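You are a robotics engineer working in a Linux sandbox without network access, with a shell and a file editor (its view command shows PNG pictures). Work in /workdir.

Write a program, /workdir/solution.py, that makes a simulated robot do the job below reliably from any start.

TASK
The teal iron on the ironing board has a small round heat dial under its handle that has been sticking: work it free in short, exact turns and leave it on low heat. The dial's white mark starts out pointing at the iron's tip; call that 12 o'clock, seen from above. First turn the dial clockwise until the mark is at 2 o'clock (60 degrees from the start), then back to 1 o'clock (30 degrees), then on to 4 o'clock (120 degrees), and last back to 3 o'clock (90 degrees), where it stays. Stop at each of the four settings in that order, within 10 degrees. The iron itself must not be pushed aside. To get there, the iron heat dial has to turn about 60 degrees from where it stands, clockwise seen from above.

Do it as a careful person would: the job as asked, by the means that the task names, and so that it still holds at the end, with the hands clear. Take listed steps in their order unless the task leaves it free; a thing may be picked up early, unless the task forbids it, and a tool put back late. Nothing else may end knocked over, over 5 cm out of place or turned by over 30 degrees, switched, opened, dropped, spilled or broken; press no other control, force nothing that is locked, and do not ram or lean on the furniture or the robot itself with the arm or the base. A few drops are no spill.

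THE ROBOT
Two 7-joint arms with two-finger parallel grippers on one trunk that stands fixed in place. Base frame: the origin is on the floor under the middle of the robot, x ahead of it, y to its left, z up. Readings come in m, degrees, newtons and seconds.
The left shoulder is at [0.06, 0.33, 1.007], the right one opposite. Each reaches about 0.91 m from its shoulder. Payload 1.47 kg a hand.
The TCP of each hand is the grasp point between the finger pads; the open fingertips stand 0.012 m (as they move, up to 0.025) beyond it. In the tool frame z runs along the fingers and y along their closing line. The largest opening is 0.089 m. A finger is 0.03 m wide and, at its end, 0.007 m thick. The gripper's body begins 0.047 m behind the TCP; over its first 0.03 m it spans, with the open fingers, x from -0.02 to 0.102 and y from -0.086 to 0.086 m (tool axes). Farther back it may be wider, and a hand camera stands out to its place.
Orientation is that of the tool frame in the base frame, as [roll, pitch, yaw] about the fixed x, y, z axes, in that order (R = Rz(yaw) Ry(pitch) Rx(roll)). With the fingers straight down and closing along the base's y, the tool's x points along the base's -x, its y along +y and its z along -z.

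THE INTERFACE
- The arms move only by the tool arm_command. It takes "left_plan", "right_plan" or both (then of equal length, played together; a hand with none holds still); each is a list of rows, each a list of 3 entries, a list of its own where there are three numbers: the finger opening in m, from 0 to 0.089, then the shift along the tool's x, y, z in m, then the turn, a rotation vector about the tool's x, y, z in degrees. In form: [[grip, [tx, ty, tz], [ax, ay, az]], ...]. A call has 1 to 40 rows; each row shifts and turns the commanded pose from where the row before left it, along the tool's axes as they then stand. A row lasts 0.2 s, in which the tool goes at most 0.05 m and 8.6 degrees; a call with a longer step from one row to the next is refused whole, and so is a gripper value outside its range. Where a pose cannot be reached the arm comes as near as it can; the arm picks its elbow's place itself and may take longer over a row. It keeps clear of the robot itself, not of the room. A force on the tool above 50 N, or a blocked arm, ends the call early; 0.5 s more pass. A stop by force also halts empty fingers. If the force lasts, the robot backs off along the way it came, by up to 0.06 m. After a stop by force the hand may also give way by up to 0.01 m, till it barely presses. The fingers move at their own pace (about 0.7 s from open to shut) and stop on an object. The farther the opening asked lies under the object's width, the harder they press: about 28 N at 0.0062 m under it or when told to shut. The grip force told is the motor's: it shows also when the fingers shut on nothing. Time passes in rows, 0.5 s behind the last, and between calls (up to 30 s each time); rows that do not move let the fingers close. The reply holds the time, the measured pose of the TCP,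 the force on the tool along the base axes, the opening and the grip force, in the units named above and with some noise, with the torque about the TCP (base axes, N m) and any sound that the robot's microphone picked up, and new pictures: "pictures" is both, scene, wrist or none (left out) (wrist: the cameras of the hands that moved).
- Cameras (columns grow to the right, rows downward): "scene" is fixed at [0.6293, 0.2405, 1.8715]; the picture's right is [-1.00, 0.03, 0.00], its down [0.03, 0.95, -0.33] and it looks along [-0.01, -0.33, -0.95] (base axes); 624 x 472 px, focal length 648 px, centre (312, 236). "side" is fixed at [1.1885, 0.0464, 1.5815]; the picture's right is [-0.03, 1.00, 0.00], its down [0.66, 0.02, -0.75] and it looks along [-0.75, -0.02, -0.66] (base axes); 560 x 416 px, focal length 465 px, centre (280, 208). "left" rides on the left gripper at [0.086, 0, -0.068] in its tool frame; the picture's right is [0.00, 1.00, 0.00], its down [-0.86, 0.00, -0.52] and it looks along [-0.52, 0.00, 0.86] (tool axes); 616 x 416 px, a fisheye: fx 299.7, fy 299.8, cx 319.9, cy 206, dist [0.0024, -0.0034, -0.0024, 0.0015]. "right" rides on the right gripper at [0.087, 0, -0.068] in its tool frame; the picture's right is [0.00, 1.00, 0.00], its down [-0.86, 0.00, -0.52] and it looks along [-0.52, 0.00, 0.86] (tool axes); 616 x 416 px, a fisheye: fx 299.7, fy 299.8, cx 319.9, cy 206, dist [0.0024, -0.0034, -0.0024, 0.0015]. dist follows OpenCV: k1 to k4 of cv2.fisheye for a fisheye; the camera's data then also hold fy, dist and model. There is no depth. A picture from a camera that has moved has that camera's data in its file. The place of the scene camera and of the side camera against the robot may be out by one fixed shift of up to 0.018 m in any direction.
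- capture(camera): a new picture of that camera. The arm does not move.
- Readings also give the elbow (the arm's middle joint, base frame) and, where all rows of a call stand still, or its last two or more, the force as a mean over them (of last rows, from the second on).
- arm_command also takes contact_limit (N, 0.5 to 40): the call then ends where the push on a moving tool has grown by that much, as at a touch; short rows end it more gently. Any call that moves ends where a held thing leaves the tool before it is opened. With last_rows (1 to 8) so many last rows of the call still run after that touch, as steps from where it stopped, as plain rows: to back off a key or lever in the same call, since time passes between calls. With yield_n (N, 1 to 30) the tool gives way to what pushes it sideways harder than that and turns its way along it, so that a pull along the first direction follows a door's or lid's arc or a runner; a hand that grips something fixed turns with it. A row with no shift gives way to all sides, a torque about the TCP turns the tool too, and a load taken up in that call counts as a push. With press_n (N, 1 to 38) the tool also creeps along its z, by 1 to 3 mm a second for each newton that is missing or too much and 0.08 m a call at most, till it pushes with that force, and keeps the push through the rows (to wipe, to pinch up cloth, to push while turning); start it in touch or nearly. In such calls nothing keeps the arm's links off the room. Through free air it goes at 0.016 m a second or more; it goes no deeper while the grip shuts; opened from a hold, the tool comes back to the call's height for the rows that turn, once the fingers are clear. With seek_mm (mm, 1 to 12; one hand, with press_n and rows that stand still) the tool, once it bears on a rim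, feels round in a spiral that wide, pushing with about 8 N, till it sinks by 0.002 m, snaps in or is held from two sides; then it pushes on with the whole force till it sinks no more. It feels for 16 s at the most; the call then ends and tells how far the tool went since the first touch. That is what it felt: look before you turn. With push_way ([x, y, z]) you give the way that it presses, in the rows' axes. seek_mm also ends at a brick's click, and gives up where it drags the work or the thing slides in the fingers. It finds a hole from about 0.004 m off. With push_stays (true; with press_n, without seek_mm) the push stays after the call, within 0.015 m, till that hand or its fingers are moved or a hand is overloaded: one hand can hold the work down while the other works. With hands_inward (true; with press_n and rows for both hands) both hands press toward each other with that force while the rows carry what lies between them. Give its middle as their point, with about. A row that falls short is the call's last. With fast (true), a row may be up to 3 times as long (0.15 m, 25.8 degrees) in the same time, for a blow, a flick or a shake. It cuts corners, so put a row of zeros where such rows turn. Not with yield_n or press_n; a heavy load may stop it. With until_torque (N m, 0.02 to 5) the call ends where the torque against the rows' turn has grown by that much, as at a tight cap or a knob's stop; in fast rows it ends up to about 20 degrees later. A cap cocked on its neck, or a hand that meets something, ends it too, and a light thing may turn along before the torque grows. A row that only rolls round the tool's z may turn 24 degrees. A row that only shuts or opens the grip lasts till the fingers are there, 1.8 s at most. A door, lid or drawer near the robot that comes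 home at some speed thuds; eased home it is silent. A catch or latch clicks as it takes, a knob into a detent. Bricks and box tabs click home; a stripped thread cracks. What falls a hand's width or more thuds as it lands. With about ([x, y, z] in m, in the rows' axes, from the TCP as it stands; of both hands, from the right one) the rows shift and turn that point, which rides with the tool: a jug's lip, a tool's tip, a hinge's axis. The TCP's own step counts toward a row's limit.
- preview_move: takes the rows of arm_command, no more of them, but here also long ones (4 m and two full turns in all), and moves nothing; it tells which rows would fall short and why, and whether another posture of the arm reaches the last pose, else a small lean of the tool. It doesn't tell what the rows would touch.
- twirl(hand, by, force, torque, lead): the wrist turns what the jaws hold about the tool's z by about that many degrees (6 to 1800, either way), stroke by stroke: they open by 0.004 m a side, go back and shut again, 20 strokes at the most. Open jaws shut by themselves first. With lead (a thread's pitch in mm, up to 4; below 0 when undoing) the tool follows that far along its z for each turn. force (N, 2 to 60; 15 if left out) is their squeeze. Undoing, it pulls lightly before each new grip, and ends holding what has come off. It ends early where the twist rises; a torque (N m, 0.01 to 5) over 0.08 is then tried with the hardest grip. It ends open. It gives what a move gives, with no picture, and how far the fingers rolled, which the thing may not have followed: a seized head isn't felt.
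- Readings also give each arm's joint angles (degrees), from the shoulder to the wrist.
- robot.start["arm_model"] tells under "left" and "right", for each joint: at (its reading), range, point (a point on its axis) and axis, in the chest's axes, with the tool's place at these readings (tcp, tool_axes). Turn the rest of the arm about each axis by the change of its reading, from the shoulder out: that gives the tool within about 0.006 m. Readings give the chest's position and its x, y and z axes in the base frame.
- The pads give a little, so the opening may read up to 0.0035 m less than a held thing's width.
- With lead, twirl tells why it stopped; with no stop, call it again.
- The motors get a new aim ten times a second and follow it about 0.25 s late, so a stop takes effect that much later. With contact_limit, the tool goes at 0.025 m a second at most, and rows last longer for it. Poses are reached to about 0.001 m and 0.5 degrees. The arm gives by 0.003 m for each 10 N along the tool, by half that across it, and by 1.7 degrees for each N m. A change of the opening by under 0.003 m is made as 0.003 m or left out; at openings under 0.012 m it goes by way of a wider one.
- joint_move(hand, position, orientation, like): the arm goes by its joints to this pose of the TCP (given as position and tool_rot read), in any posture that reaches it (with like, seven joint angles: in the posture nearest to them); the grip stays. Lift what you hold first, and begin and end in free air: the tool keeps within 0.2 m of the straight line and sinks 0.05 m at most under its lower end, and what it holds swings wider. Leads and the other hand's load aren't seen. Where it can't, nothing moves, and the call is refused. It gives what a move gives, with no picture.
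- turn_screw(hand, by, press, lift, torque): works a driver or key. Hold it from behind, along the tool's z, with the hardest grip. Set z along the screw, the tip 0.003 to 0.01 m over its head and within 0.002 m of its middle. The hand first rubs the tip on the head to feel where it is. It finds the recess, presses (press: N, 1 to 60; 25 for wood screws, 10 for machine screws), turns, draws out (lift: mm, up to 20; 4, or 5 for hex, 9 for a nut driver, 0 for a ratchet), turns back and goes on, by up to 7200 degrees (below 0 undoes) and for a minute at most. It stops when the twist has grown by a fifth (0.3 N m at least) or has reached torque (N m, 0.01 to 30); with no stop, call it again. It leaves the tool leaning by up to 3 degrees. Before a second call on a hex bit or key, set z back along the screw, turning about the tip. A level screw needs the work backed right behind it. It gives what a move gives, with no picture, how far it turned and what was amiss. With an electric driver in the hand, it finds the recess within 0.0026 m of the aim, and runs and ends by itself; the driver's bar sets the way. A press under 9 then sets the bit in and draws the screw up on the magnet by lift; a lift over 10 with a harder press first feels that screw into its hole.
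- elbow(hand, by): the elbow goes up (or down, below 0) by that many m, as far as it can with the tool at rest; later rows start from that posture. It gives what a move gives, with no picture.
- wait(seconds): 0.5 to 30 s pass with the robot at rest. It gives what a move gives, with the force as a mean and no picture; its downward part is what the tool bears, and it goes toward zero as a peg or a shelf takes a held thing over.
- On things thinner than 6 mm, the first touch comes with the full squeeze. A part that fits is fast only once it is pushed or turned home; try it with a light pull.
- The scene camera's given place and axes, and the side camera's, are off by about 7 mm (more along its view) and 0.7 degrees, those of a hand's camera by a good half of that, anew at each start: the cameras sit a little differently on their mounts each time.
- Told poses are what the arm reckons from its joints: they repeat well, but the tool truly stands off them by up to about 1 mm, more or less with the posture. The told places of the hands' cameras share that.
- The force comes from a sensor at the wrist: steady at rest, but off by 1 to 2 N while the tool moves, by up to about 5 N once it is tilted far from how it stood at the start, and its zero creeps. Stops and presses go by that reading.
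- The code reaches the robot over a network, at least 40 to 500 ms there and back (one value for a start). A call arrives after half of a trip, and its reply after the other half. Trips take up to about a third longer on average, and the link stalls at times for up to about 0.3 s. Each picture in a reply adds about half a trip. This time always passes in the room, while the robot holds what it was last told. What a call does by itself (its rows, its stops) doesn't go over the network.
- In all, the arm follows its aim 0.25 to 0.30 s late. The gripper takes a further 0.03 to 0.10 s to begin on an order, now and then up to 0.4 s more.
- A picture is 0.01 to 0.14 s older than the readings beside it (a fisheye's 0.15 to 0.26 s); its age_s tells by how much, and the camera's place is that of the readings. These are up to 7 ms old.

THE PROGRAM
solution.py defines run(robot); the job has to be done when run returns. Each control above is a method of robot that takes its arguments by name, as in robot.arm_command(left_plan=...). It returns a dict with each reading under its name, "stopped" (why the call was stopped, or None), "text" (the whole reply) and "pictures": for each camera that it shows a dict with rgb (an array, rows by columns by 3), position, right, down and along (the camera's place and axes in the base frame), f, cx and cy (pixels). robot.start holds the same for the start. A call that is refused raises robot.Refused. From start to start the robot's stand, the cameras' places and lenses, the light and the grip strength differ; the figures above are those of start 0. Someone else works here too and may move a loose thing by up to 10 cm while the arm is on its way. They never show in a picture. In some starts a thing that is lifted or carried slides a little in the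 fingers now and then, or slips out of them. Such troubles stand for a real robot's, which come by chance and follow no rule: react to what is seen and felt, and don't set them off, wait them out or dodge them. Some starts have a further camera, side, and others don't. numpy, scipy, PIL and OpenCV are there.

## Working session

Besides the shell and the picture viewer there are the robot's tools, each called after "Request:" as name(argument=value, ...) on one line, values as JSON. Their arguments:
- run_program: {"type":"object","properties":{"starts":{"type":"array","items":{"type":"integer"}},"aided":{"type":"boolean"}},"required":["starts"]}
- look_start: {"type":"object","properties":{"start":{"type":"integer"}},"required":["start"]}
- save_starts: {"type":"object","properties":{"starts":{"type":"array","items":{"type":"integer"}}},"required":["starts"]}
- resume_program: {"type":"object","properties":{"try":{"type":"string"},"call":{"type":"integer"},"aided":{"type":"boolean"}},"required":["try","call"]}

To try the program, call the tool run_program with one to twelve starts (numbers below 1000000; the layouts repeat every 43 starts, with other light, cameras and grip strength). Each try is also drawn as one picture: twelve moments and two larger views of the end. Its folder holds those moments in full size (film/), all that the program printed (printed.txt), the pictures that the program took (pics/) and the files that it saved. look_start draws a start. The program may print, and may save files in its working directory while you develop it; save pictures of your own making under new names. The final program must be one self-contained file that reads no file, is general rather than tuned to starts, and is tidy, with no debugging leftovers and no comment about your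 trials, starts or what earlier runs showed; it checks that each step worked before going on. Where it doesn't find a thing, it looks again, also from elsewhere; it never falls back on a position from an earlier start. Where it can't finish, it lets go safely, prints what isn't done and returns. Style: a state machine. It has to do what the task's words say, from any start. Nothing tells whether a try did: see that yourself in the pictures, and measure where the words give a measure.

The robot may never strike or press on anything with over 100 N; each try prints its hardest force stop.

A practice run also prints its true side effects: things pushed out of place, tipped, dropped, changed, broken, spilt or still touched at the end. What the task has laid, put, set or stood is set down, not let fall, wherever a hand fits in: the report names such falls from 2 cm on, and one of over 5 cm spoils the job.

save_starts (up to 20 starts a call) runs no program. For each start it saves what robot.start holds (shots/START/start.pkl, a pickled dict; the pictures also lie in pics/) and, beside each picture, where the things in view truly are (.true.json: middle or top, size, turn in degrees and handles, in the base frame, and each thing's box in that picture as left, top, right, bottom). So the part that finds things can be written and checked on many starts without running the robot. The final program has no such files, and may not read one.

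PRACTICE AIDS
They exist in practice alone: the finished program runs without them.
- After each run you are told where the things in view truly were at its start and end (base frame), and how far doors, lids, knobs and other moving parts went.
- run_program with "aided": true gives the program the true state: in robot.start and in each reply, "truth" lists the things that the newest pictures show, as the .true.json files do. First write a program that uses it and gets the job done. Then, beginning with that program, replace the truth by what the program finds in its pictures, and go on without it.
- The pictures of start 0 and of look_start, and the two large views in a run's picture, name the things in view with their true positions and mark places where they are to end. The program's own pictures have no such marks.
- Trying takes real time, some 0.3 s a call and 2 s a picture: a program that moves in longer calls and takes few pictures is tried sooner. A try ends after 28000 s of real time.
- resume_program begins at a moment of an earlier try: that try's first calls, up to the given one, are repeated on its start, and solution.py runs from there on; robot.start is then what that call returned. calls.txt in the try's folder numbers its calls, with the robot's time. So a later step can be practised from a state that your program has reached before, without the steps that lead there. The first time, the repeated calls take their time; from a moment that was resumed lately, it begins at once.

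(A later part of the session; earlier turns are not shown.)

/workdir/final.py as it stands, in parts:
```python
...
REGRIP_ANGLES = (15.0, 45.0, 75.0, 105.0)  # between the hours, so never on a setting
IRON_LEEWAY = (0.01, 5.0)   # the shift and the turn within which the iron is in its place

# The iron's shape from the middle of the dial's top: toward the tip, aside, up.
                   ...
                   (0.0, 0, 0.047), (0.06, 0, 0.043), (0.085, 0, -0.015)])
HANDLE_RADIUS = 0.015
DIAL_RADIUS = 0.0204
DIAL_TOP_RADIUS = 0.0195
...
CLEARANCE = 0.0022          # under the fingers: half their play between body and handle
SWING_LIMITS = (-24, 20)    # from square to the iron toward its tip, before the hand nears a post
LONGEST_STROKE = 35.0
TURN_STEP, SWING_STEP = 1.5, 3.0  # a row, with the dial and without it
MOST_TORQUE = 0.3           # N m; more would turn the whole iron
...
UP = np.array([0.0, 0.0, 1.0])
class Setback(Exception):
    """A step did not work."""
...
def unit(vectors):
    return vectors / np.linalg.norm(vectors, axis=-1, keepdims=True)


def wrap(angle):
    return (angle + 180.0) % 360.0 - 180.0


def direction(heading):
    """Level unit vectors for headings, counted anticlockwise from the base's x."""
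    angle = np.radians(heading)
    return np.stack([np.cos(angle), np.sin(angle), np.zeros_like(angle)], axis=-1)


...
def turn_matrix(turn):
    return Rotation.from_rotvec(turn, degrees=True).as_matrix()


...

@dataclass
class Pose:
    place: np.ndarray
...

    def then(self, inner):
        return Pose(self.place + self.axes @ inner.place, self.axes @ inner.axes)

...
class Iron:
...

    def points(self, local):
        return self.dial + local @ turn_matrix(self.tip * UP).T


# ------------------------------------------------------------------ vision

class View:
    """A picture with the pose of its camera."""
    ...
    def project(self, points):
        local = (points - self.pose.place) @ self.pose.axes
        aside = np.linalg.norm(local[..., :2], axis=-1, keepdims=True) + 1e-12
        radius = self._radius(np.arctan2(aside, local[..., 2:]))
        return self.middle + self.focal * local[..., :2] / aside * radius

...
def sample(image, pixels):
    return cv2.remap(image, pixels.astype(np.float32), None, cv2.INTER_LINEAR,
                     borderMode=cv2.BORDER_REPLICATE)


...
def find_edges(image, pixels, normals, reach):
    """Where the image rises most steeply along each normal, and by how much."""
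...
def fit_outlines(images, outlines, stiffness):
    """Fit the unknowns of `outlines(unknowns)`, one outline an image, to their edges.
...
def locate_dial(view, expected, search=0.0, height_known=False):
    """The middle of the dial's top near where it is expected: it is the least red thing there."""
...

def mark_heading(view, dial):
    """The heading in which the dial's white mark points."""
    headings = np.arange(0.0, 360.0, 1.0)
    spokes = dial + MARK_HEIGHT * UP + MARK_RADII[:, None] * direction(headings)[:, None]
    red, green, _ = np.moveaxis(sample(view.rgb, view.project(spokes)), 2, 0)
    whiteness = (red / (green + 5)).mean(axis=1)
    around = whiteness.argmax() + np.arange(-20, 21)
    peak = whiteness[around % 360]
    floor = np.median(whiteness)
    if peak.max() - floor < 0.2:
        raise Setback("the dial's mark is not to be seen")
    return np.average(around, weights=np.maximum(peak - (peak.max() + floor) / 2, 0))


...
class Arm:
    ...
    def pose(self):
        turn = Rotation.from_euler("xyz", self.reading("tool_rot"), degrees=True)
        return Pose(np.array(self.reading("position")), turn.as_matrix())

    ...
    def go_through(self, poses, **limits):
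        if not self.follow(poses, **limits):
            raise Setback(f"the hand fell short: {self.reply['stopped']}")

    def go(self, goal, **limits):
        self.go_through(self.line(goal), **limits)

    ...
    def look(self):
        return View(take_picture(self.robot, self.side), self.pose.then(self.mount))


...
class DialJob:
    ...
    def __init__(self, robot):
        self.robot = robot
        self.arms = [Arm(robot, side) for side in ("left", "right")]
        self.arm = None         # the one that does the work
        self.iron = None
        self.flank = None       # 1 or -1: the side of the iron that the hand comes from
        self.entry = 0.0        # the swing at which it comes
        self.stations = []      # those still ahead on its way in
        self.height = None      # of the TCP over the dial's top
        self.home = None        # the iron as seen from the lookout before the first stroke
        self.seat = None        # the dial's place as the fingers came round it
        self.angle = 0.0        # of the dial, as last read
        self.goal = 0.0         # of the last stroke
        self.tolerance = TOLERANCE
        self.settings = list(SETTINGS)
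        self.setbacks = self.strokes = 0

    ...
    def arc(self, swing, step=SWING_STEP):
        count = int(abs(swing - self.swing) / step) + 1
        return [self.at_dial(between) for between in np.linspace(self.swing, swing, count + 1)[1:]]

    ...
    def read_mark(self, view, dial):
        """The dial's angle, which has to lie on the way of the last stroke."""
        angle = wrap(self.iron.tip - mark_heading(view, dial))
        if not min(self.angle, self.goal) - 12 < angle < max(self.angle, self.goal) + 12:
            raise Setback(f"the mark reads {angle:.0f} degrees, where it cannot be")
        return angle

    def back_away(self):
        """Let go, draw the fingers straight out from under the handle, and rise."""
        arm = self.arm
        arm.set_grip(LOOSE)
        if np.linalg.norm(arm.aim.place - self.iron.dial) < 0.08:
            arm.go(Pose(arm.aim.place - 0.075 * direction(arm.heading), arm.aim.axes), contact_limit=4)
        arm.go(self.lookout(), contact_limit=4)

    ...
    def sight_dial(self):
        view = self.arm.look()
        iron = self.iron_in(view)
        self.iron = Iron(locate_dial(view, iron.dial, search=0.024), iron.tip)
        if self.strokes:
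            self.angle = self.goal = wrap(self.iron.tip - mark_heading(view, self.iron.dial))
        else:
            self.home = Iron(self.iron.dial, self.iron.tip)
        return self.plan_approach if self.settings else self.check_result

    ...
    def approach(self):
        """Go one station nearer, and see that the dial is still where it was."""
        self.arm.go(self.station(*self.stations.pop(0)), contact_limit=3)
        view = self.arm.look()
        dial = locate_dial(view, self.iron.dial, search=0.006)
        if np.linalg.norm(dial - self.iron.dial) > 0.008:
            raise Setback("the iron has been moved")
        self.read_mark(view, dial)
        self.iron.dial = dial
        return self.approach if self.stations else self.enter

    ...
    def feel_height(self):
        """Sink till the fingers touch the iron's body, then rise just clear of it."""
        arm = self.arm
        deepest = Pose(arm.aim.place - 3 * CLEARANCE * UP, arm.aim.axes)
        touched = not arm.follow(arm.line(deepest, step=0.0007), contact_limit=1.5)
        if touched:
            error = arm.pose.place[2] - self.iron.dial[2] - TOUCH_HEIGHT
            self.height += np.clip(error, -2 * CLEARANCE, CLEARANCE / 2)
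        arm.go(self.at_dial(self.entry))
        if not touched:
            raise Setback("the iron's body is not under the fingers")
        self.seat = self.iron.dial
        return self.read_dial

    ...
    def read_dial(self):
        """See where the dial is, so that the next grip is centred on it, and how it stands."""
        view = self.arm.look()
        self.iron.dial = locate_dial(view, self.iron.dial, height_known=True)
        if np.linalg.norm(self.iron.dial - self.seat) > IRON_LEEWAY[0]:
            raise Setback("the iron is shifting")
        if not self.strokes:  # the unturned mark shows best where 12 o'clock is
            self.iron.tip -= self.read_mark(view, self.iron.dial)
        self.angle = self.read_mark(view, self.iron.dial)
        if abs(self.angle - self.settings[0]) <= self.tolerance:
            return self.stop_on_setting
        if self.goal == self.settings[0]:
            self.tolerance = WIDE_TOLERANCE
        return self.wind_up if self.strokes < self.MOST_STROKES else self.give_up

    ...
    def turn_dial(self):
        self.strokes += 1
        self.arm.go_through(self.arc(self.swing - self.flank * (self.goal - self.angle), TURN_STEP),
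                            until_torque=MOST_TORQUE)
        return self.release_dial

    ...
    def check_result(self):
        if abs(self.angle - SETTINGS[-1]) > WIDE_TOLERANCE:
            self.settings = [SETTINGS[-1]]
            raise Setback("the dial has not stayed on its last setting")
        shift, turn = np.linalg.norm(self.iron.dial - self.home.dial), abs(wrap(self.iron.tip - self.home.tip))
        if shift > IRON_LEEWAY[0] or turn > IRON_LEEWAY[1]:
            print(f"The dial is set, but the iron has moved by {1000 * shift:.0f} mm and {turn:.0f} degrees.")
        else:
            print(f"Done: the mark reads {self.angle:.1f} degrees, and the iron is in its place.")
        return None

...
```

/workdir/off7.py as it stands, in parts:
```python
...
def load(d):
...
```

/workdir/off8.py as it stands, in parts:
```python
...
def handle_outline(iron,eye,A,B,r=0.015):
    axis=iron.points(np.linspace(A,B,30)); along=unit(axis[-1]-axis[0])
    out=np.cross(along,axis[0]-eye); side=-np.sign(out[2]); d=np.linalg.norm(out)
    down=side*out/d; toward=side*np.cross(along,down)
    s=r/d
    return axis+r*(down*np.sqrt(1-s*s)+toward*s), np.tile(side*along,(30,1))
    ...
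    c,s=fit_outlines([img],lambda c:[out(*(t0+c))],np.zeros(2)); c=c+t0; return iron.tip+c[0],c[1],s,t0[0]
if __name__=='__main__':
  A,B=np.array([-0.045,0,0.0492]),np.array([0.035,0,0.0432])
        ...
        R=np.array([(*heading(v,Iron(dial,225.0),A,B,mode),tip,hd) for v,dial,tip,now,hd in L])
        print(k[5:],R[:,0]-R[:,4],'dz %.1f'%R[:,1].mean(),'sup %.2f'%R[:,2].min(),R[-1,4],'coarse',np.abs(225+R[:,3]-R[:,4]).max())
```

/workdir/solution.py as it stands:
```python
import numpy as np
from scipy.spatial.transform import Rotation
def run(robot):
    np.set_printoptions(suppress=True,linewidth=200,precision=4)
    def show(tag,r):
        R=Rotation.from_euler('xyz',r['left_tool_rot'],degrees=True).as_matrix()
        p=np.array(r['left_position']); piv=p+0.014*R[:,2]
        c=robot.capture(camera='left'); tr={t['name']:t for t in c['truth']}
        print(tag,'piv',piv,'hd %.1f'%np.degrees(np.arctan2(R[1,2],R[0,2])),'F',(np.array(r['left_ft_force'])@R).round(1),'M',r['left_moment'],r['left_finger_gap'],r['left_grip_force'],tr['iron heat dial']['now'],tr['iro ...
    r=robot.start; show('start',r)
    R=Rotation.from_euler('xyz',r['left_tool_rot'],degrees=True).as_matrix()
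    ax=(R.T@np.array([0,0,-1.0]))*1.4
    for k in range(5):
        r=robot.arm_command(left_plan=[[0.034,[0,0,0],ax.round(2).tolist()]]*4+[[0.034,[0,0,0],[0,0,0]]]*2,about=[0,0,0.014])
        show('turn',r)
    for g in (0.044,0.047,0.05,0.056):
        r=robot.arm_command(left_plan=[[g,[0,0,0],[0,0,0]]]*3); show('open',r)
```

```bash
cd /workdir && cp final.py final_v2.py && python - <<'EOF'
s=open('final.py').read()
def rep(old,new):
    global s
    assert s.count(old)==1,(s.count(old),old)
    s=s.replace(old,new)
rep("""HANDLE_RADIUS = 0.015
""","""HANDLE_BAR = np.linspace((-0.045, 0, 0.0492), (0.035, 0, 0.0432), 30)  # its straight stretch
HANDLE_RADIUS = 0.015
""")
rep("""SWING_LIMITS = (-24, 20)""","""BEAR_DOWN = 0.001           # while turning, since an iron that is lifted at all slides
SWING_LIMITS = (-24, 20)""")
rep("""    def then(self, inner):
""","""    def shifted(self, shift):
        return Pose(self.place + shift, self.axes)

    def then(self, inner):
""")
rep('''def mark_heading(view, dial):
''','''def handle_outline(iron, eye):
    """Points and tangents on the lower edge of the handle's bar."""
    bar = iron.points(HANDLE_BAR)
    along = unit(bar[-1] - bar[0])
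    across = np.cross(along, bar[0] - eye)
    side, sine = -np.sign(across[2]), HANDLE_RADIUS / np.linalg.norm(across)
    down = side * unit(across)
    edge = np.sqrt(1 - sine ** 2) * down + sine * np.cross(side * along, down)
    return bar + HANDLE_RADIUS * edge, np.tile(side * along, (len(bar), 1))


def handle_heading(view, iron):
    """The heading of the tip by the white handle seen from near; as before if that is unclear."""
    darkness = -60 * np.log(view.rgb.min(axis=2) + 30)

    def outline(change):
        changed = Iron(iron.dial + change[1] / 1000 * UP, iron.tip + change[0])
        return view.outline(*handle_outline(changed, view.pose.place))

    def contrast(change):
        pixels, normals = outline(change)
        outside, inside = sample(darkness, np.stack([pixels + 2.5 * normals, pixels - 2.5 * normals]))
        return np.mean(outside - inside)

    rough = np.array(max(itertools.product(np.linspace(-10, 10, 21), np.linspace(-2, 2, 9)), key=contrast))
    fine, support = fit_outlines([darkness], lambda change: [outline(rough + change)], np.zeros(2))
    return iron.tip + rough[0] + fine[0] if support > 0.5 else iron.tip


def mark_heading(view, dial):
''')
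rep("""    def points(self, local):
        return self.dial + local @ turn_matrix(self.tip * UP).T
""","""    def points(self, local):
        return self.dial + local @ turn_matrix(self.tip * UP).T

    def stands_as(self, other):
        return (np.linalg.norm(self.dial - other.dial) < LEEWAY_SHIFT
                and abs(wrap(self.tip - other.tip)) < LEEWAY_TURN)
""")
rep("""IRON_LEEWAY = (0.01, 5.0)   # the shift and the turn within which the iron is in its place
""","""LEEWAY_SHIFT, LEEWAY_TURN = 0.01, 6.0      # within which the iron is in its place
""")
rep("""@dataclass
class Iron:""","""@dataclass(frozen=True)
class Iron:""")
rep("""        self.seat = None        # the dial's place as the fingers came round it
""","""        self.seat = None        # the iron as the fingers came round the dial
""")
rep("""            arm.go(Pose(arm.aim.place - 0.075 * direction(arm.heading), arm.aim.axes), contact_limit=4)""",
"""            arm.go(arm.aim.shifted(-0.075 * direction(arm.heading)), contact_limit=4)""")
rep("""            self.home = Iron(self.iron.dial, self.iron.tip)""","""            self.home = self.iron""")
rep("""        self.iron.dial = dial
        return self.approach if""","""        self.iron = Iron(dial, self.iron.tip)
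        return self.approach if""")
rep("""        deepest = Pose(arm.aim.place - 3 * CLEARANCE * UP, arm.aim.axes)""","""        deepest = arm.aim.shifted(-3 * CLEARANCE * UP)""")
rep("""        self.seat = self.iron.dial
""","""        self.seat = self.iron
""")
rep('''        """See where the dial is, so that the next grip is centred on it, and how it stands."""
        view = self.arm.look()
        self.iron.dial = locate_dial(view, self.iron.dial, height_known=True)
        if np.linalg.norm(self.iron.dial - self.seat) > IRON_LEEWAY[0]:
            raise Setback("the iron is shifting")
        if not self.strokes:  # the unturned mark shows best where 12 o'clock is
            self.iron.tip -= self.read_mark(view, self.iron.dial)
        self.angle = self.read_mark(view, self.iron.dial)
''','''        """See how the iron stands, so that the next grip is centred, and read the mark against it."""
        view = self.arm.look()
        dial = locate_dial(view, self.iron.dial, height_known=True)
        self.iron = Iron(dial, handle_heading(view, Iron(dial, self.iron.tip)))
        if not self.iron.stands_as(self.seat):
            raise Setback("the iron is shifting")
        self.angle = self.read_mark(view, dial)
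''')
rep("""        self.arm.go_through(self.arc(self.swing - self.flank * (self.goal - self.angle), TURN_STEP),
                            until_torque=MOST_TORQUE)
""","""        stroke = self.arc(self.swing - self.flank * (self.goal - self.angle), TURN_STEP)
        self.arm.go_through([pose.shifted(-BEAR_DOWN * UP) for pose in stroke], until_torque=MOST_TORQUE)
""")
rep("""        shift, turn = np.linalg.norm(self.iron.dial - self.home.dial), abs(wrap(self.iron.tip - self.home.tip))
        if shift > IRON_LEEWAY[0] or turn > IRON_LEEWAY[1]:
            print(f"The dial is set, but the iron has moved by {1000 * shift:.0f} mm and {turn:.0f} degrees.")
        else:
            print(f"Done: the mark reads {self.angle:.1f} degrees, and the iron is in its place.")
""","""        if self.iron.stands_as(self.home):
            print(f"Done: the mark reads {self.angle:.1f} degrees, and the iron is in its place.")
        else:
            print(f"The mark reads {self.angle:.1f} degrees, but the iron is no longer where it stood.")
""")
open('final.py','w').write(s)
EOF
grep -n "self.iron.dial =\|self.iron.tip [-+]\?= " final.py; python - <<'EOF'
import sys; sys.path.insert(0,'/workdir')
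import pickle,time,numpy as np
from final import *
np.set_printoptions(suppress=True,linewidth=200,precision=1)
D=pickle.load(open('/workdir/close.pkl','rb'))
for k in ('runs/015_start102','runs/015_start122','runs/015_start101','runs/012_start122'):
    R=[]; t=time.time()
    for v,dial,tip,now,hd in D[k]:
        v.rgb=v.rgb.astype(np.float32); h=handle_heading(v,Iron(dial,227.0)); R.append((h-tip,wrap(h-mark_heading(v,dial))-now))
    print(k,np.array(R).T,(time.time()-t)/len(R))
EOF
cat final.py logwrap.py > solution.py
```

```text
runs/015_start102 [[-0.8 -1.1 -0.3 -0.5 -0.7 -0.  -0.2 -0.2 -0.3 -0.4 -0.3]
 [-0.2  0.3  0.4  0.4 -0.6  0.5  0.4  0.2 -0.3 -0.6 -0.3]] 0.11076927185058594
runs/015_start122 [[ 0.2  0.4  0.3 -0.  -0.7  0.   0.1  0.1  0.1 -0.9]
 [-0.3 -0.2  1.   0.6 -0.5  0.6  0.6  0.9  0.3 -0.8]] 0.09571542739868164
runs/015_start101 [[ 0.2 -0.  -0.  -0.   0.1  0.   0.  -0.1 -0.   0.1]
 [-0.1 -0.   0.3  0.2 -0.4  0.1  0.1  0.6  0.3 -0. ]] 0.09180881977081298
runs/012_start122 [[-0.1  0.5  0.5  0.4 -0.5  0.4  0.5  0.5  0.4  2. ]
 [-0.4 -0.1  1.   1.  -0.6  0.8  1.   1.   0.4  1.6]] 0.09428796768188477
```

Request:
run_program(starts=[102,121,111,101,122,124,123,120,118,116,115,107], aided=true)

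```text
start 102: the program ran to its end; ended at 183 s after 76 calls; force stops 0; side effects: none; picture: runs/017_start102/film.png
truly, at the start (base frame, m): iron heat dial middle [0.758, 0.112, 0.939], turned to 0.0 degrees (shut 0.0, open 270.0); iron middle [0.748, 0.101, 0.936], turned 45.0 degrees
truly, at the end (base frame, m): iron heat dial middle [0.758, 0.111, 0.939], turned to 90.4 degrees (shut 0.0, open 270.0); iron middle [0.748, 0.101, 0.936], turned 45.0 degrees; ironing board middle [0.354, 0.495, 0.439], turned 135.0 degrees; linen cloth middle [0.297, 0.553, 0.88], its own corners [[0.321, 0.316, 0.88], [0.524, 0.515, 0.88], [0.273, 0.778, 0.88], [0.071, 0.579, 0.88]], 100% lying open
truly, parts that move: iron heat dial turns from 0 (shut) to 270 (open) degrees: 0 at the start, 0 to 119.7 on the way, 90.4 at the end
Stopped on 60 degrees: the mark reads 59.6.
Stopped on 30 degrees: the mark reads 29.1.
Stopped on 120 degrees: the mark reads 119.2.
Stopped on 90 degrees: the mark reads 89.7.
Done: the mark reads 91.2 degrees, and the iron is in its place.
true pauses [0.0, 16.0, 44.5, 59.7, 30.1, 45.6, 74.7, 104.9, 119.7, 90.4] | felt 0.1 | steps [0.2 0.5 0.4 0.1 0.8 0.8 0.3 0.2 0.1 0.8] | min support 0.88 1.0

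start 121: the program ran to its end; ended at 162 s after 76 calls; force stops 0; side effects: none; picture: runs/017_start121/film.png
truly, at the start (base frame, m): iron heat dial middle [0.758, 0.112, 0.939], turned to 0.0 degrees (shut 0.0, open 270.0); iron middle [0.748, 0.101, 0.936], turned 45.0 degrees; linen cloth middle [0.297, 0.553, 0.88], its own corners [[0.321, 0.316, 0.88], [0.524, 0.515, 0.88], [0.273, 0.778, 0.88], [0.071, 0.579, 0.88]], 100% lying open
truly, at the end (base frame, m): iron heat dial middle [0.758, 0.111, 0.939], turned to 89.8 degrees (shut 0.0, open 270.0); iron middle [0.747, 0.1, 0.936], turned 45.0 degrees; ironing board middle [0.354, 0.495, 0.439], turned 135.0 degrees; linen cloth middle [0.297, 0.553, 0.88], its own corners [[0.321, 0.316, 0.88], [0.524, 0.515, 0.88], [0.273, 0.778, 0.88], [0.071, 0.579, 0.88]], 100% lying open
truly, parts that move: iron heat dial turns from 0 (shut) to 270 (open) degrees: 0 at the start, 0 to 119.2 on the way, 89.8 at the end
Stopped on 60 degrees: the mark reads 59.9.
Stopped on 30 degrees: the mark reads 28.6.
Stopped on 120 degrees: the mark reads 119.3.
Stopped on 90 degrees: the mark reads 89.6.
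Done: the mark reads 89.8 degrees, and the iron is in its place.
true pauses [0.0, 15.0, 44.6, 59.0, 28.5, 45.0, 74.2, 103.7, 119.2, 89.8] | felt -0.3 | steps [0.1 0.2 0.3 0.3 0.5 0.6 0.5 0.1 0.3 0.4] | min support 0.83 1.0

start 111: the program ran to its end; ended at 160 s after 76 calls; force stops 0; side effects: none; picture: runs/017_start111/film.png
truly, at the start (base frame, m): iron heat dial middle [0.758, 0.112, 0.939], turned to 0.0 degrees (shut 0.0, open 270.0); iron middle [0.748, 0.101, 0.936], turned 45.0 degrees
truly, at the end (base frame, m): iron heat dial middle [0.758, 0.111, 0.939], turned to 90.0 degrees (shut 0.0, open 270.0); iron middle [0.747, 0.1, 0.936], turned 45.0 degrees; ironing board middle [0.354, 0.495, 0.439], turned 135.0 degrees; linen cloth middle [0.297, 0.553, 0.88], its own corners [[0.321, 0.316, 0.88], [0.524, 0.515, 0.88], [0.273, 0.778, 0.88], [0.071, 0.579, 0.88]], 100% lying open
truly, parts that move: iron heat dial turns from 0 (shut) to 270 (open) degrees: 0 at the start, 0 to 119.7 on the way, 90 at the end
Stopped on 60 degrees: the mark reads 60.2.
Stopped on 30 degrees: the mark reads 28.6.
Stopped on 120 degrees: the mark reads 119.9.
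Stopped on 90 degrees: the mark reads 89.9.
Done: the mark reads 91.8 degrees, and the iron is in its place.
true pauses [0.0, 15.5, 44.7, 60.1, 29.2, 45.5, 74.8, 104.0, 119.5, 90.0] | felt 0.0 | steps [0.2 0.3 0.1 0.4 0.4 0.2 0.3 0.3 0.3 0.2] | min support 0.75 1.0

start 101: the program ran to its end; ended at 152 s after 76 calls; force stops 0; side effects: none; picture: runs/017_start101/film.png
truly, at the start (base frame, m): iron heat dial middle [0.829, 0.041, 0.939], turned to 0.0 degrees (shut 0.0, open 270.0); iron middle [0.818, 0.03, 0.936], turned 45.0 degrees
truly, at the end (base frame, m): iron heat dial middle [0.828, 0.04, 0.939], turned to 89.6 degrees (shut 0.0, open 270.0); iron middle [0.818, 0.03, 0.936], turned 45.0 degrees; ironing board middle [0.425, 0.424, 0.439], turned 135.0 degrees; linen cloth middle [0.367, 0.482, 0.88], its own corners [[0.392, 0.245, 0.88], [0.594, 0.444, 0.88], [0.344, 0.707, 0.88], [0.142, 0.509, 0.88]], 100% lying open
truly, parts that move: iron heat dial turns from 0 (shut) to 270 (open) degrees: 0 at the start, 0 to 119.6 on the way, 89.6 at the end
Stopped on 60 degrees: the mark reads 60.7.
Stopped on 30 degrees: the mark reads 29.3.
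Stopped on 120 degrees: the mark reads 120.6.
Stopped on 90 degrees: the mark reads 89.8.
Done: the mark reads 90.3 degrees, and the iron is in its place.
true pauses [0.0, 16.7, 46.8, 61.1, 30.5, 45.9, 75.5, 104.6, 119.6, 89.6] | felt 1.1 | steps [0.3 0.4 0.1 0.2 0.7 0.7 0.2 0.3 0.3 0.6] | min support 0.83 1.0

start 122: the program ran to its end; ended at 163 s after 81 calls; force stops 0; side effects: none; picture: runs/017_start122/film.png
truly, at the start (base frame, m): iron heat dial middle [0.793, 0.076, 0.939], turned to 0.0 degrees (shut 0.0, open 270.0); iron middle [0.783, 0.066, 0.936], turned 45.0 degrees
truly, at the end (base frame, m): iron heat dial middle [0.794, 0.076, 0.939], turned to 89.6 degrees (shut 0.0, open 270.0); iron middle [0.783, 0.065, 0.936], turned 45.0 degrees; ironing board middle [0.389, 0.459, 0.439], turned 135.0 degrees; linen cloth middle [0.332, 0.517, 0.88], its own corners [[0.357, 0.281, 0.88], [0.559, 0.48, 0.88], [0.308, 0.743, 0.88], [0.106, 0.544, 0.88]], 100% lying open
truly, parts that move: iron heat dial turns from 0 (shut) to 270 (open) degrees: 0 at the start, 0 to 118.8 on the way, 89.6 at the end
Stopped on 60 degrees: the mark reads 59.0.
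Stopped on 30 degrees: the mark reads 32.8.
Stopped on 120 degrees: the mark reads 119.2.
Stopped on 90 degrees: the mark reads 89.7.
Done: the mark reads 91.1 degrees, and the iron is in its place.
true pauses [0.0, 14.8, 44.2, 57.6, 27.6, 31.7, 43.9, 74.0, 103.2, 118.8, 89.6] | felt -1.0 | steps [0.2 0.1 0.1 0.2 0.1 0.2 0.3 0.2 0.  0.3 0.3] | min support 0.77 1.0

start 124: the program ran to its end; ended at 181 s after 76 calls; force stops 0; side effects: none; picture: runs/017_start124/film.png
truly, at the start (base frame, m): iron heat dial middle [0.793, 0.076, 0.939], turned to 0.0 degrees (shut 0.0, open 270.0); iron middle [0.783, 0.066, 0.936], turned 45.0 degrees
truly, at the end (base frame, m): iron heat dial middle [0.793, 0.076, 0.939], turned to 89.6 degrees (shut 0.0, open 270.0); iron middle [0.783, 0.065, 0.936], turned 45.0 degrees; ironing board middle [0.389, 0.459, 0.439], turned 135.0 degrees; linen cloth middle [0.332, 0.517, 0.88], its own corners [[0.357, 0.281, 0.88], [0.559, 0.48, 0.88], [0.308, 0.743, 0.88], [0.106, 0.544, 0.88]], 100% lying open
truly, parts that move: iron heat dial turns from 0 (shut) to 270 (open) degrees: 0 at the start, 0 to 119.1 on the way, 89.6 at the end
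Stopped on 60 degrees: the mark reads 60.0.
Stopped on 30 degrees: the mark reads 29.0.
Stopped on 120 degrees: the mark reads 119.6.
Stopped on 90 degrees: the mark reads 89.8.
Done: the mark reads 90.8 degrees, and the iron is in its place.
true pauses [0.0, 15.9, 45.6, 60.1, 29.7, 45.7, 74.7, 105.3, 119.1, 89.6] | felt 0.2 | steps [0.4 0.3 0.3 0.1 0.4 0.3 0.4 0.1 0.1 0.2] | min support 0.87 1.0

start 123: the program ran to its end; ended at 165 s after 76 calls; force stops 0; side effects: none; picture: runs/017_start123/film.png
truly, at the start (base frame, m): iron heat dial middle [0.758, 0.112, 0.939], turned to 0.0 degrees (shut 0.0, open 270.0); iron middle [0.748, 0.101, 0.936], turned 45.0 degrees
truly, at the end (base frame, m): iron heat dial middle [0.758, 0.111, 0.939], turned to 89.8 degrees (shut 0.0, open 270.0); iron middle [0.747, 0.1, 0.936], turned 45.0 degrees; ironing board middle [0.354, 0.495, 0.439], turned 135.0 degrees; linen cloth middle [0.297, 0.553, 0.88], its own corners [[0.321, 0.316, 0.88], [0.524, 0.515, 0.88], [0.273, 0.778, 0.88], [0.071, 0.579, 0.88]], 100% lying open
truly, parts that move: iron heat dial turns from 0 (shut) to 270 (open) degrees: 0 at the start, 0 to 119.6 on the way, 89.8 at the end
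Stopped on 60 degrees: the mark reads 60.2.
Stopped on 30 degrees: the mark reads 28.3.
Stopped on 120 degrees: the mark reads 119.8.
Stopped on 90 degrees: the mark reads 89.5.
Done: the mark reads 90.8 degrees, and the iron is in its place.
true pauses [0.0, 15.8, 45.9, 60.3, 29.3, 46.3, 75.6, 104.9, 119.6, 89.8] | felt 0.3 | steps [0.4 0.1 0.4 0.1 0.1 0.4 0.2 0.3 0.3 0.6] | min support 0.81 1.0

start 120: the program ran to its end; ended at 150 s after 76 calls; force stops 0; side effects: none; picture: runs/017_start120/film.png
truly, at the start (base frame, m): iron heat dial middle [0.793, 0.076, 0.939], turned to 0.0 degrees (shut 0.0, open 270.0); iron middle [0.783, 0.066, 0.936], turned 45.0 degrees
truly, at the end (base frame, m): iron heat dial middle [0.793, 0.076, 0.939], turned to 90.0 degrees (shut 0.0, open 270.0); iron middle [0.783, 0.065, 0.936], turned 45.0 degrees; ironing board middle [0.389, 0.459, 0.439], turned 135.0 degrees; linen cloth middle [0.332, 0.517, 0.88], its own corners [[0.357, 0.281, 0.88], [0.559, 0.48, 0.88], [0.308, 0.743, 0.88], [0.106, 0.544, 0.88]], 100% lying open
truly, parts that move: iron heat dial turns from 0 (shut) to 270 (open) degrees: 0 at the start, 0 to 119.4 on the way, 90 at the end
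Stopped on 60 degrees: the mark reads 59.2.
Stopped on 30 degrees: the mark reads 29.5.
Stopped on 120 degrees: the mark reads 119.6.
Stopped on 90 degrees: the mark reads 89.4.
Done: the mark reads 91.6 degrees, and the iron is in its place.
true pauses [0.0, 15.8, 44.8, 59.0, 29.8, 45.2, 74.4, 104.4, 119.4, 90.0] | felt -0.5 | steps [0.3 0.2 0.2 0.3 0.2 0.1 0.3 0.2 0.2 0.3] | min support 0.87 0.99

start 118: the program ran to its end; ended at 174 s after 76 calls; force stops 0; side effects: none; picture: runs/017_start118/film.png
truly, at the start (base frame, m): iron heat dial middle [0.793, 0.076, 0.939], turned to 0.0 degrees (shut 0.0, open 270.0); iron middle [0.783, 0.066, 0.936], turned 45.0 degrees
truly, at the end (base frame, m): iron heat dial middle [0.793, 0.076, 0.939], turned to 90.5 degrees (shut 0.0, open 270.0); iron middle [0.783, 0.065, 0.936], turned 45.0 degrees; ironing board middle [0.389, 0.459, 0.439], turned 135.0 degrees; linen cloth middle [0.332, 0.517, 0.88], its own corners [[0.357, 0.281, 0.88], [0.559, 0.48, 0.88], [0.308, 0.743, 0.88], [0.106, 0.544, 0.88]], 100% lying open
truly, parts that move: iron heat dial turns from 0 (shut) to 270 (open) degrees: 0 at the start, 0 to 119.1 on the way, 90.5 at the end
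Stopped on 60 degrees: the mark reads 60.3.
Stopped on 30 degrees: the mark reads 29.3.
Stopped on 120 degrees: the mark reads 119.3.
Stopped on 90 degrees: the mark reads 89.9.
Done: the mark reads 92.4 degrees, and the iron is in its place.
true pauses [0.0, 15.7, 45.6, 60.1, 29.5, 44.8, 74.6, 104.8, 119.1, 90.5] | felt -0.1 | steps [0.3 0.3 0.1 0.2 0.2 0.1 0.3 0.3 0.2 0.3] | min support 0.88 1.0

start 116: the program ran to its end; ended at 152 s after 76 calls; force stops 0; side effects: none; picture: runs/017_start116/film.png
truly, at the start (base frame, m): iron heat dial middle [0.829, 0.041, 0.939], turned to 0.0 degrees (shut 0.0, open 270.0); iron middle [0.818, 0.03, 0.936], turned 45.0 degrees
truly, at the end (base frame, m): iron heat dial middle [0.829, 0.041, 0.939], turned to 89.5 degrees (shut 0.0, open 270.0); iron middle [0.819, 0.03, 0.936], turned 45.0 degrees; ironing board middle [0.425, 0.424, 0.439], turned 135.0 degrees; linen cloth middle [0.367, 0.482, 0.88], its own corners [[0.392, 0.245, 0.88], [0.594, 0.444, 0.88], [0.344, 0.707, 0.88], [0.142, 0.509, 0.88]], 100% lying open
truly, parts that move: iron heat dial turns from 0 (shut) to 270 (open) degrees: 0 at the start, 0 to 118.8 on the way, 89.5 at the end
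Stopped on 60 degrees: the mark reads 60.1.
Stopped on 30 degrees: the mark reads 28.5.
Stopped on 120 degrees: the mark reads 119.3.
Stopped on 90 degrees: the mark reads 89.0.
Done: the mark reads 91.3 degrees, and the iron is in its place.
true pauses [0.0, 15.0, 45.8, 59.7, 28.9, 45.4, 74.3, 104.4, 118.8, 89.5] | felt -0.1 | steps [0.3 0.3 0.2 0.3 0.5 0.4 0.4 0.1 0.2 0.5] | min support 0.9 1.0

start 115: the program ran to its end; ended at 152 s after 76 calls; force stops 0; side effects: none; picture: runs/017_start115/film.png
truly, at the start (base frame, m): iron heat dial middle [0.793, 0.076, 0.939], turned to 0.0 degrees (shut 0.0, open 270.0); iron middle [0.783, 0.066, 0.936], turned 45.0 degrees
truly, at the end (base frame, m): iron heat dial middle [0.793, 0.076, 0.939], turned to 90.0 degrees (shut 0.0, open 270.0); iron middle [0.783, 0.065, 0.936], turned 45.0 degrees; ironing board middle [0.389, 0.459, 0.439], turned 135.0 degrees; linen cloth middle [0.332, 0.517, 0.88], its own corners [[0.357, 0.281, 0.88], [0.559, 0.48, 0.88], [0.308, 0.743, 0.88], [0.106, 0.544, 0.88]], 100% lying open
truly, parts that move: iron heat dial turns from 0 (shut) to 270 (open) degrees: 0 at the start, 0 to 119 on the way, 90 at the end
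Stopped on 60 degrees: the mark reads 59.9.
Stopped on 30 degrees: the mark reads 28.8.
Stopped on 120 degrees: the mark reads 119.1.
Stopped on 90 degrees: the mark reads 89.7.
Done: the mark reads 92.1 degrees, and the iron is in its place.
true pauses [0.0, 14.4, 44.5, 59.0, 29.0, 45.3, 74.0, 103.9, 119.0, 90.0] | felt -0.4 | steps [0.3 0.2 0.3 0.1 0.3 0.4 0.1 0.2 0.5 0.6] | min support 0.87 1.0

start 107: the program ran to its end; ended at 162 s after 81 calls; force stops 0; side effects: none; picture: runs/017_start107/film.png
truly, at the start (base frame, m): iron heat dial middle [0.829, 0.041, 0.939], turned to 0.0 degrees (shut 0.0, open 270.0); iron middle [0.818, 0.03, 0.936], turned 45.0 degrees
truly, at the end (base frame, m): iron heat dial middle [0.829, 0.04, 0.939], turned to 89.9 degrees (shut 0.0, open 270.0); iron middle [0.818, 0.03, 0.936], turned 45.0 degrees; ironing board middle [0.425, 0.424, 0.439], turned 135.0 degrees; linen cloth middle [0.367, 0.482, 0.88], its own corners [[0.392, 0.245, 0.88], [0.594, 0.444, 0.88], [0.344, 0.707, 0.88], [0.142, 0.509, 0.88]], 100% lying open
truly, parts that move: iron heat dial turns from 0 (shut) to 270 (open) degrees: 0 at the start, 0 to 119.1 on the way, 89.9 at the end
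Stopped on 60 degrees: the mark reads 59.3.
Stopped on 30 degrees: the mark reads 29.8.
Stopped on 120 degrees: the mark reads 119.0.
Stopped on 90 degrees: the mark reads 90.7.
Done: the mark reads 91.2 degrees, and the iron is in its place.
true pauses [0.0, 13.6, 44.3, 58.1, 28.9, 43.7, 75.0, 103.4, 118.7, 89.8, 89.9] | felt -1.0 | steps [1.2 0.3 0.2 0.3 0.3 0.6 0.2 0.3 0.3 0.1 0.4] | min support 0.77 1.0
```

```bash
cd /workdir && cat > off9.py <<'EOF'
import pickle,glob,numpy as np,cv2
from final import *
from off7 import load
np.set_printoptions(suppress=True,linewidth=200,precision=1)
D=pickle.load(open('close.pkl','rb'))
for d in sorted(glob.glob('runs/017_*')):
    if d not in D: D[d]=load(d)
pickle.dump(D,open('close.pkl','wb'))
tiles=[]
for k,i in (('runs/017_start122',4),('runs/017_start107',9),('runs/017_start107',4),('runs/015_start119',4)):
    v,dial,tip,now,hd=D[k][i]; im=cv2.resize(v.rgb[190:330,120:520,::-1],None,fx=2.4,fy=2.4,interpolation=cv2.INTER_CUBIC)
    v.rgb=v.rgb.astype(np.float32)
    h=handle_heading(v,Iron(dial,tip)); print(k,h-tip,now,wrap(h-mark_heading(v,dial)))
    for t,c in ((tip,(0,255,0)),(h,(0,0,255))):
        p,_=v.outline(*handle_outline(Iron(dial,t),v.pose.place))
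        for q in p[::2]: cv2.circle(im,(int((q[0]-120+.5)*2.4),int((q[1]-190+.5)*2.4)),1,c,-1)
    tiles.append(im)
cv2.imwrite('handle_dbg2.png',np.vstack([np.hstack(tiles[:2]),np.hstack(tiles[2:])]))
EOF
python off9.py
```

```text
runs/017_start122 -2.362122539304039 27.6 25.198025010621677
runs/017_start107 0.0 89.8 89.35108814072976
runs/017_start107 0.13064915765153273 28.9 29.29163248912397
runs/015_start119 -0.2304090742882181 28.5 28.295249113220933
```

View /workdir/handle_dbg2.png

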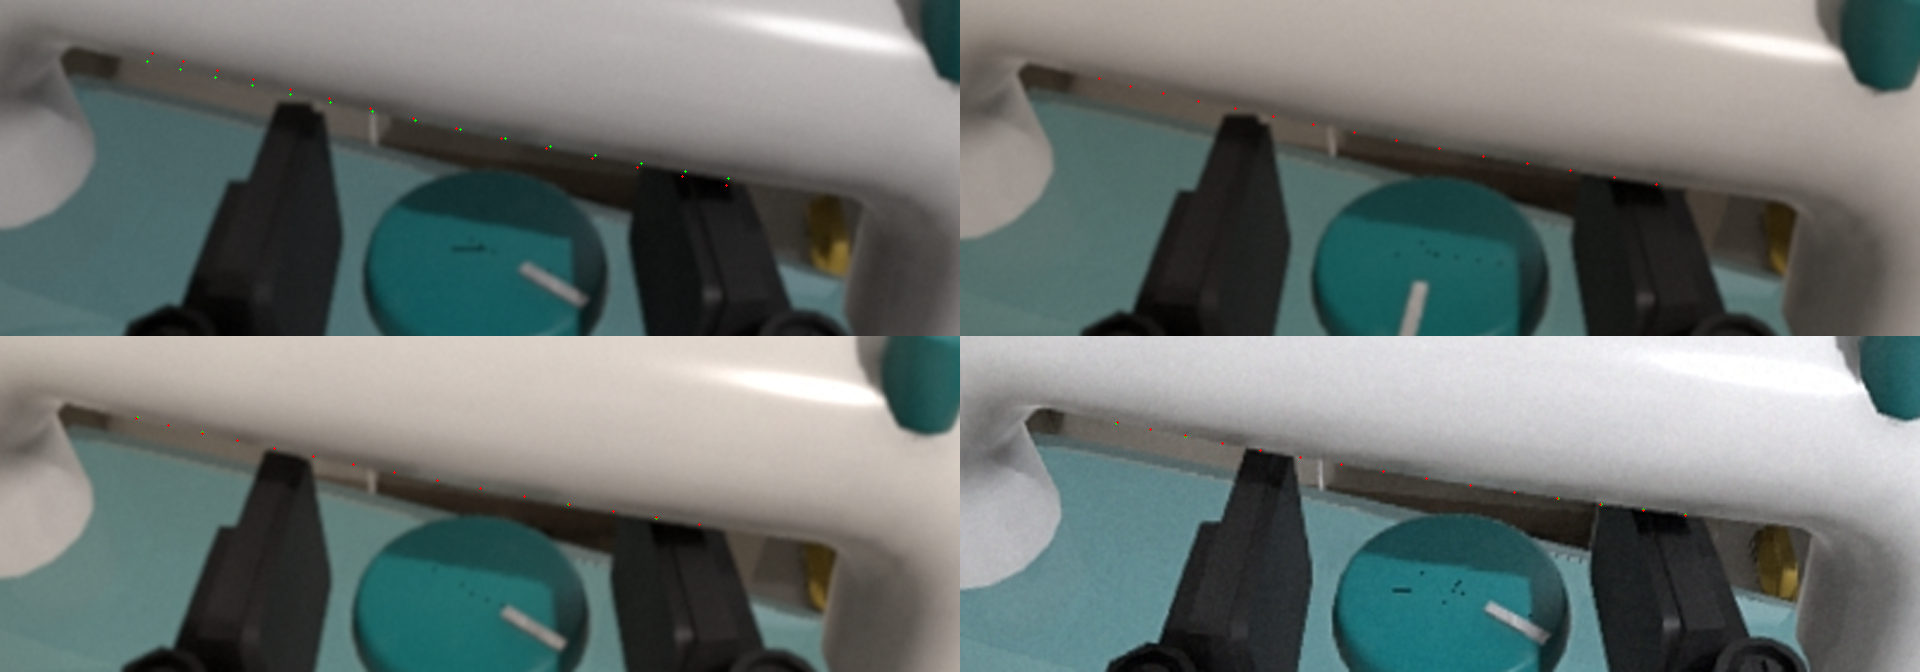

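```bash
cd /workdir && cat > off10.py <<'EOF'
import pickle,numpy as np,cv2,sys
from final import *
np.set_printoptions(suppress=True,linewidth=200,precision=1)
D=pickle.load(open('close.pkl','rb'))
def outline2(iron,eye,bar,r):
    bar = iron.points(bar)
    along = unit(bar[-1] - bar[0])
    across = np.cross(along, bar[0] - eye)
    sine = r / np.linalg.norm(across)
    edge, near = np.sqrt(1 - sine ** 2) * unit(across), sine * np.cross(along, unit(across))
    points = np.concatenate([bar + r * (near + edge), bar + r * (near - edge)])
    return points, np.repeat([along, -along], len(bar), axis=0)
def heading(v,iron,bar,r,stiff,mode):
    f=v.rgb.astype(np.float32)
    img={'min':-f.min(axis=2),'logmin':-60*np.log(f.min(axis=2)+30)}[mode]
    def out(c): return v.outline(*outline2(Iron(iron.dial+c[1]/1000*UP,iron.tip+c[0]),v.pose.place,bar,r+(c[2]/1000 if len(c)>2 else 0)))
    def contrast(t):
        p,n=out(t); return (sample(img,(p+2.5*n)[None])-sample(img,(p-2.5*n)[None])).mean()
    t0=np.zeros(len(stiff)); t0[:2]=max(itertools.product(np.arange(-10,10.1,1.0),np.arange(-2,2.1,0.5)),key=contrast)
    c,s=fit_outlines([img],lambda c:[out(t0+c)],stiff); c=c+t0; return iron.tip+c[0],c[1],c[2] if len(c)>2 else 0,s
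if __name__=='__main__':
  bar=np.linspace((-0.045, 0, 0.0487), (0.035, 0, 0.0427), 24)
  for stiff in (np.zeros(3),):
    for k,L in D.items():
        R=np.array([(*heading(v,Iron(dial,226.3),bar,0.0145,stiff,'logmin'),tip,hd) for v,dial,tip,now,hd in L])
        print(k[5:],R[:,0]-R[:,4],'dz %.1f dr %.2f+-%.2f'%(R[:,1].mean(),R[:,2].mean(),R[:,2].std()),'sup %.2f'%R[:,3].min(),R[-1,4])
EOF
python off10.py
```

```text
012_start101 [2.2 0.9 0.3 0.4 0.6 0.7 0.4 0.2 0.4 0.5] dz 0.6 dr 0.44+-0.03 sup 0.60 225.0
012_start102 [-0.6 -0.4 -0.7 -0.8 -0.9 -0.9 -0.7 -0.9 -0.9 -1.1] dz 0.3 dr 0.41+-0.04 sup 0.65 225.0
012_start105 [2.1 0.9 0.2 0.2 0.8 0.3 0.1 0.2 0.5 1. ] dz 0.4 dr 0.46+-0.03 sup 0.62 225.0
012_start108 [0.5 0.3 0.3 0.3 0.2 0.4 0.3 0.2 0.2 2.9] dz 0.3 dr 0.56+-0.07 sup 0.52 225.0
012_start111 [3.5 0.4 0.3 0.5 0.8 0.3 0.3 0.3 0.2 0.8] dz 0.4 dr 0.42+-0.04 sup 0.52 225.0
012_start114 [1.  0.3 0.4 0.4 0.8 0.5 0.3 0.4 0.4 0.2] dz 0.2 dr 0.48+-0.02 sup 0.62 225.0
012_start117 [1.6 0.5 0.6 0.6 3.5 0.5 0.6 0.5 0.6 3.5] dz 0.5 dr 0.52+-0.06 sup 0.54 225.0
012_start119 [1.4 0.5 0.4 0.4 3.7 0.6 0.3 0.5 0.5 3.4] dz 0.5 dr 0.46+-0.06 sup 0.52 225.0
012_start121 [2.3 0.7 0.3 3.  2.8 1.2 0.6 0.6 1.  3.4 3.5] dz 0.2 dr 0.64+-0.05 sup 0.60 224.0
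012_start122 [4.6 1.4 2.8 1.7 4.3 1.  0.9 0.9 1.1 4.3] dz 0.3 dr 0.58+-0.04 sup 0.46 225.0
012_start123 [0.2 0.4 0.5 0.4 2.6 0.4 0.4 0.4 0.4 0.3] dz 0.4 dr 0.55+-0.07 sup 0.54 225.0
012_start124 [0.1 0.1 0.2 0.3 1.3 0.1 0.1 0.2 0.1 1.2] dz 0.3 dr 0.35+-0.04 sup 0.62 225.0
015_start101 [1.7 0.3 0.4 0.3 1.8 0.5 0.3 0.2 0.3 0.6] dz 0.6 dr 0.44+-0.04 sup 0.65 225.0
015_start102 [-0.4 -0.8 -0.   0.5  0.9  0.9  0.4  0.2  0.2  1.   0.4] dz 0.2 dr 0.49+-0.08 sup 0.56 221.0
015_start105 [1.8 0.2 0.3 0.2 0.1 0.4 0.3 0.2 0.3 0.8] dz 0.5 dr 0.46+-0.03 sup 0.65 225.0
015_start108 [1.3 0.3 0.3 0.2 0.2 0.3 0.3 0.2 0.2 0.4] dz 0.2 dr 0.53+-0.03 sup 0.54 225.0
015_start111 [2.4 0.5 0.4 0.4 1.2 0.4 0.3 0.3 0.3 3.1] dz 0.3 dr 0.41+-0.07 sup 0.54 225.0
015_start113 [0.5 0.5 0.4 0.4 2.4 0.4 0.4 0.3 0.5 1.6] dz 0.2 dr 0.41+-0.06 sup 0.54 225.0
015_start114 [1.3 0.8 0.3 0.4 0.1 0.3 0.4 0.3 0.4 0.2] dz 0.3 dr 0.52+-0.02 sup 0.65 225.0
015_start117 [3.2 0.5 0.4 0.6 3.3 0.4 0.4 0.4 0.4 3.3] dz 0.5 dr 0.56+-0.07 sup 0.62 225.0
015_start119 [1.4 0.3 0.4 0.4 3.7 0.4 0.5 0.4 0.2 3.1] dz 0.3 dr 0.43+-0.07 sup 0.48 225.0
015_start121 [2.9 0.4 0.3 0.8 2.5 0.9 0.4 0.4 0.5 2.1] dz 0.3 dr 0.64+-0.07 sup 0.62 225.0
015_start122 [4.7 0.8 0.6 4.2 3.8 2.1 0.4 0.4 1.6 3.7] dz 0.5 dr 0.57+-0.10 sup 0.42 225.0
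015_start124 [0.7 0.2 0.3 0.2 0.1 0.2 0.2 0.1 0.3 1.1] dz 0.4 dr 0.39+-0.04 sup 0.62 225.0
017_start101 [2.4 0.5 0.4 0.5 2.6 0.3 0.4 0.3 0.5 2.8] dz 0.7 dr 0.49+-0.08 sup 0.65 225.0
017_start102 [-0.4 -0.3 -0.3 -0.5  0.6 -0.4 -0.3 -0.4 -0.6 -0.7] dz 0.1 dr 0.38+-0.05 sup 0.56 225.0
017_start107 [3.9 4.3 0.7 1.4 4.  1.1 0.6 0.7 1.  3.7 4.4] dz 0.4 dr 0.61+-0.18 sup 0.56 225.0
017_start111 [3.2 0.3 0.4 0.4 1.  0.6 0.4 0.3 0.6 1. ] dz 0.4 dr 0.39+-0.04 sup 0.52 225.0
017_start115 [1.7 0.9 0.6 2.2 0.1 0.2 0.2 0.3 0.9 0.8] dz 0.1 dr 0.56+-0.02 sup 0.58 225.0
017_start116 [1.5 1.9 0.4 1.  0.6 1.4 0.5 0.6 1.2 0.2] dz 0.2 dr 0.52+-0.04 sup 0.54 225.0
017_start118 [0.5 0.2 0.2 1.1 0.4 0.2 0.1 0.2 0.3 0.1] dz 0.4 dr 0.41+-0.03 sup 0.58 225.0
017_start120 [0.5 0.4 0.5 0.5 0.2 0.4 0.4 0.4 0.4 0.2] dz 0.3 dr 0.54+-0.02 sup 0.67 225.0
017_start121 [2.7 2.6 0.4 2.9 2.8 0.4 0.3 0.3 0.4 2.9] dz 0.2 dr 0.65+-0.11 sup 0.62 225.0
017_start122 [4.7 1.1 5.3 5.1 4.5 5.1 5.3 5.3 5.5 4.6 4.6] dz 0.6 dr 0.40+-0.18 sup 0.58 225.0
017_start123 [0.1 0.3 0.4 0.3 0.2 0.3 0.3 0.3 0.3 0.2] dz 0.5 dr 0.55+-0.02 sup 0.54 225.0
017_start124 [0.9 0.2 0.2 0.3 0.6 0.3 0.3 0.3 0.2 0.5] dz 0.4 dr 0.36+-0.04 sup 0.62 225.0
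```

```bash
cd /workdir && cat > off11.py <<'EOF'
from off10 import *
xs=np.arange(-0.06,0.0501,0.005); n=len(xs)
bar=np.column_stack([xs,0*xs,0.0458-0.075*xs]); r=0.015
res=[];hds=[]
for k,L in D.items():
    if '102' in k or k=='runs/012_start121': continue
    for v,dial,tip,now,hd in L:
        img=-60*np.log(v.rgb.astype(np.float32).min(axis=2)+30)
        P,T=outline2(Iron(dial,tip),v.pose.place,bar,r); p,nn=v.outline(P,T)
        e,rise=find_edges(img,p,nn,8)
        P2,_=outline2(Iron(dial,tip),v.pose.place,bar,r+0.001); scale=((v.project(P2)-p)*nn).sum(1)
        m=((e-p)*nn).sum(1)/scale; m[rise<8]=np.nan; res.append(m); hds.append(hd)
res=np.array(res); hds=np.array(hds)
np.set_printoptions(precision=2)
print(xs*1000); print((P[0]-P[n])[2])
for lo,hi in ((-70,-60),(-60,-45),(-45,-30)):
    s=(hds>lo)&(hds<=hi); m=np.nanmedian(res[s],axis=0); print(lo,hi,s.sum()); print(' a',m[:n]); print(' b',m[n:]); print('  nan',np.isnan(res[s]).mean(0).round(1))
EOF
python off11.py 2>&1 | grep -v Warn
```

```text
[-60. -55. -50. -45. -40. -35. -30. -25. -20. -15. -10.  -5.  -0.   5.  10.  15.  20.  25.  30.  35.  40.  45.  50.]
0.02386823615446243
-70 -60 97
 a [-1.81 -1.66 -1.52 -1.37 -1.22 -1.04 -0.88 -0.75 -0.54 -0.41 -0.27 -0.19 -0.03  0.16  0.35  0.52  0.64  0.84  0.93  1.08  1.27  1.39  1.09]
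 b [0.16 0.04 0.06 0.08 0.1  0.12 0.16 0.13 0.09 0.11 0.09 0.08 0.06 0.06 0.1  0.02 0.12 0.16 0.08 0.11 0.05 0.03 0.88]
  nan [0.  0.  0.  0.  0.  0.  0.  0.  0.  0.  0.  0.  0.  0.  0.  0.  0.  0.  0.  0.  0.  0.  0.  0.2 0.2 0.2 0.1 0.  0.  0.  0.  0.  0.  0.  0.  0.  0.  0.  0.  0.  0.  0.  0.  0.  0.  0.9]
-60 -45 161
 a [-1.75 -1.6  -1.45 -1.32 -1.17 -1.02 -0.85 -0.73 -0.57 -0.41 -0.23 -0.09  0.01  0.14  0.27  0.45  0.6   0.74  0.93  1.07  1.22  1.34  0.98]
 b [ 0.37  0.37  0.3   0.2   0.06  0.06  0.09  0.13  0.04  0.04  0.06  0.07  0.03  0.01  0.02  0.01  0.03  0.1  -0.05 -0.01  0.02 -0.04  0.84]
  nan [0.  0.  0.  0.  0.  0.  0.  0.  0.  0.  0.  0.  0.  0.  0.  0.  0.  0.  0.  0.  0.  0.  0.  0.3 0.4 0.3 0.2 0.2 0.1 0.  0.  0.  0.  0.  0.  0.  0.  0.  0.  0.  0.  0.  0.  0.  0.  0.3]
-45 -30 64
 a [-1.56 -1.45 -1.31 -1.19 -1.05 -0.91 -0.81 -0.68 -0.51 -0.4  -0.26 -0.12  0.02  0.16  0.29  0.46  0.59  0.67  0.76  0.87  1.1   1.22  0.73]
 b [ 0.4  -0.05 -0.11 -0.06 -0.1  -0.04 -0.16 -0.02  0.1  -0.06 -0.06 -0.01  0.    0.    0.03  0.    0.02  0.05  0.08  0.05 -0.01  0.05  0.38]
  nan [0.  0.  0.  0.  0.  0.  0.  0.  0.  0.  0.  0.  0.  0.  0.  0.  0.  0.  0.  0.  0.  0.  0.  0.1 0.  0.2 0.3 0.3 0.4 0.2 0.1 0.  0.2 0.  0.  0.  0.  0.  0.  0.  0.  0.  0.  0.  0.  0. ]
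```

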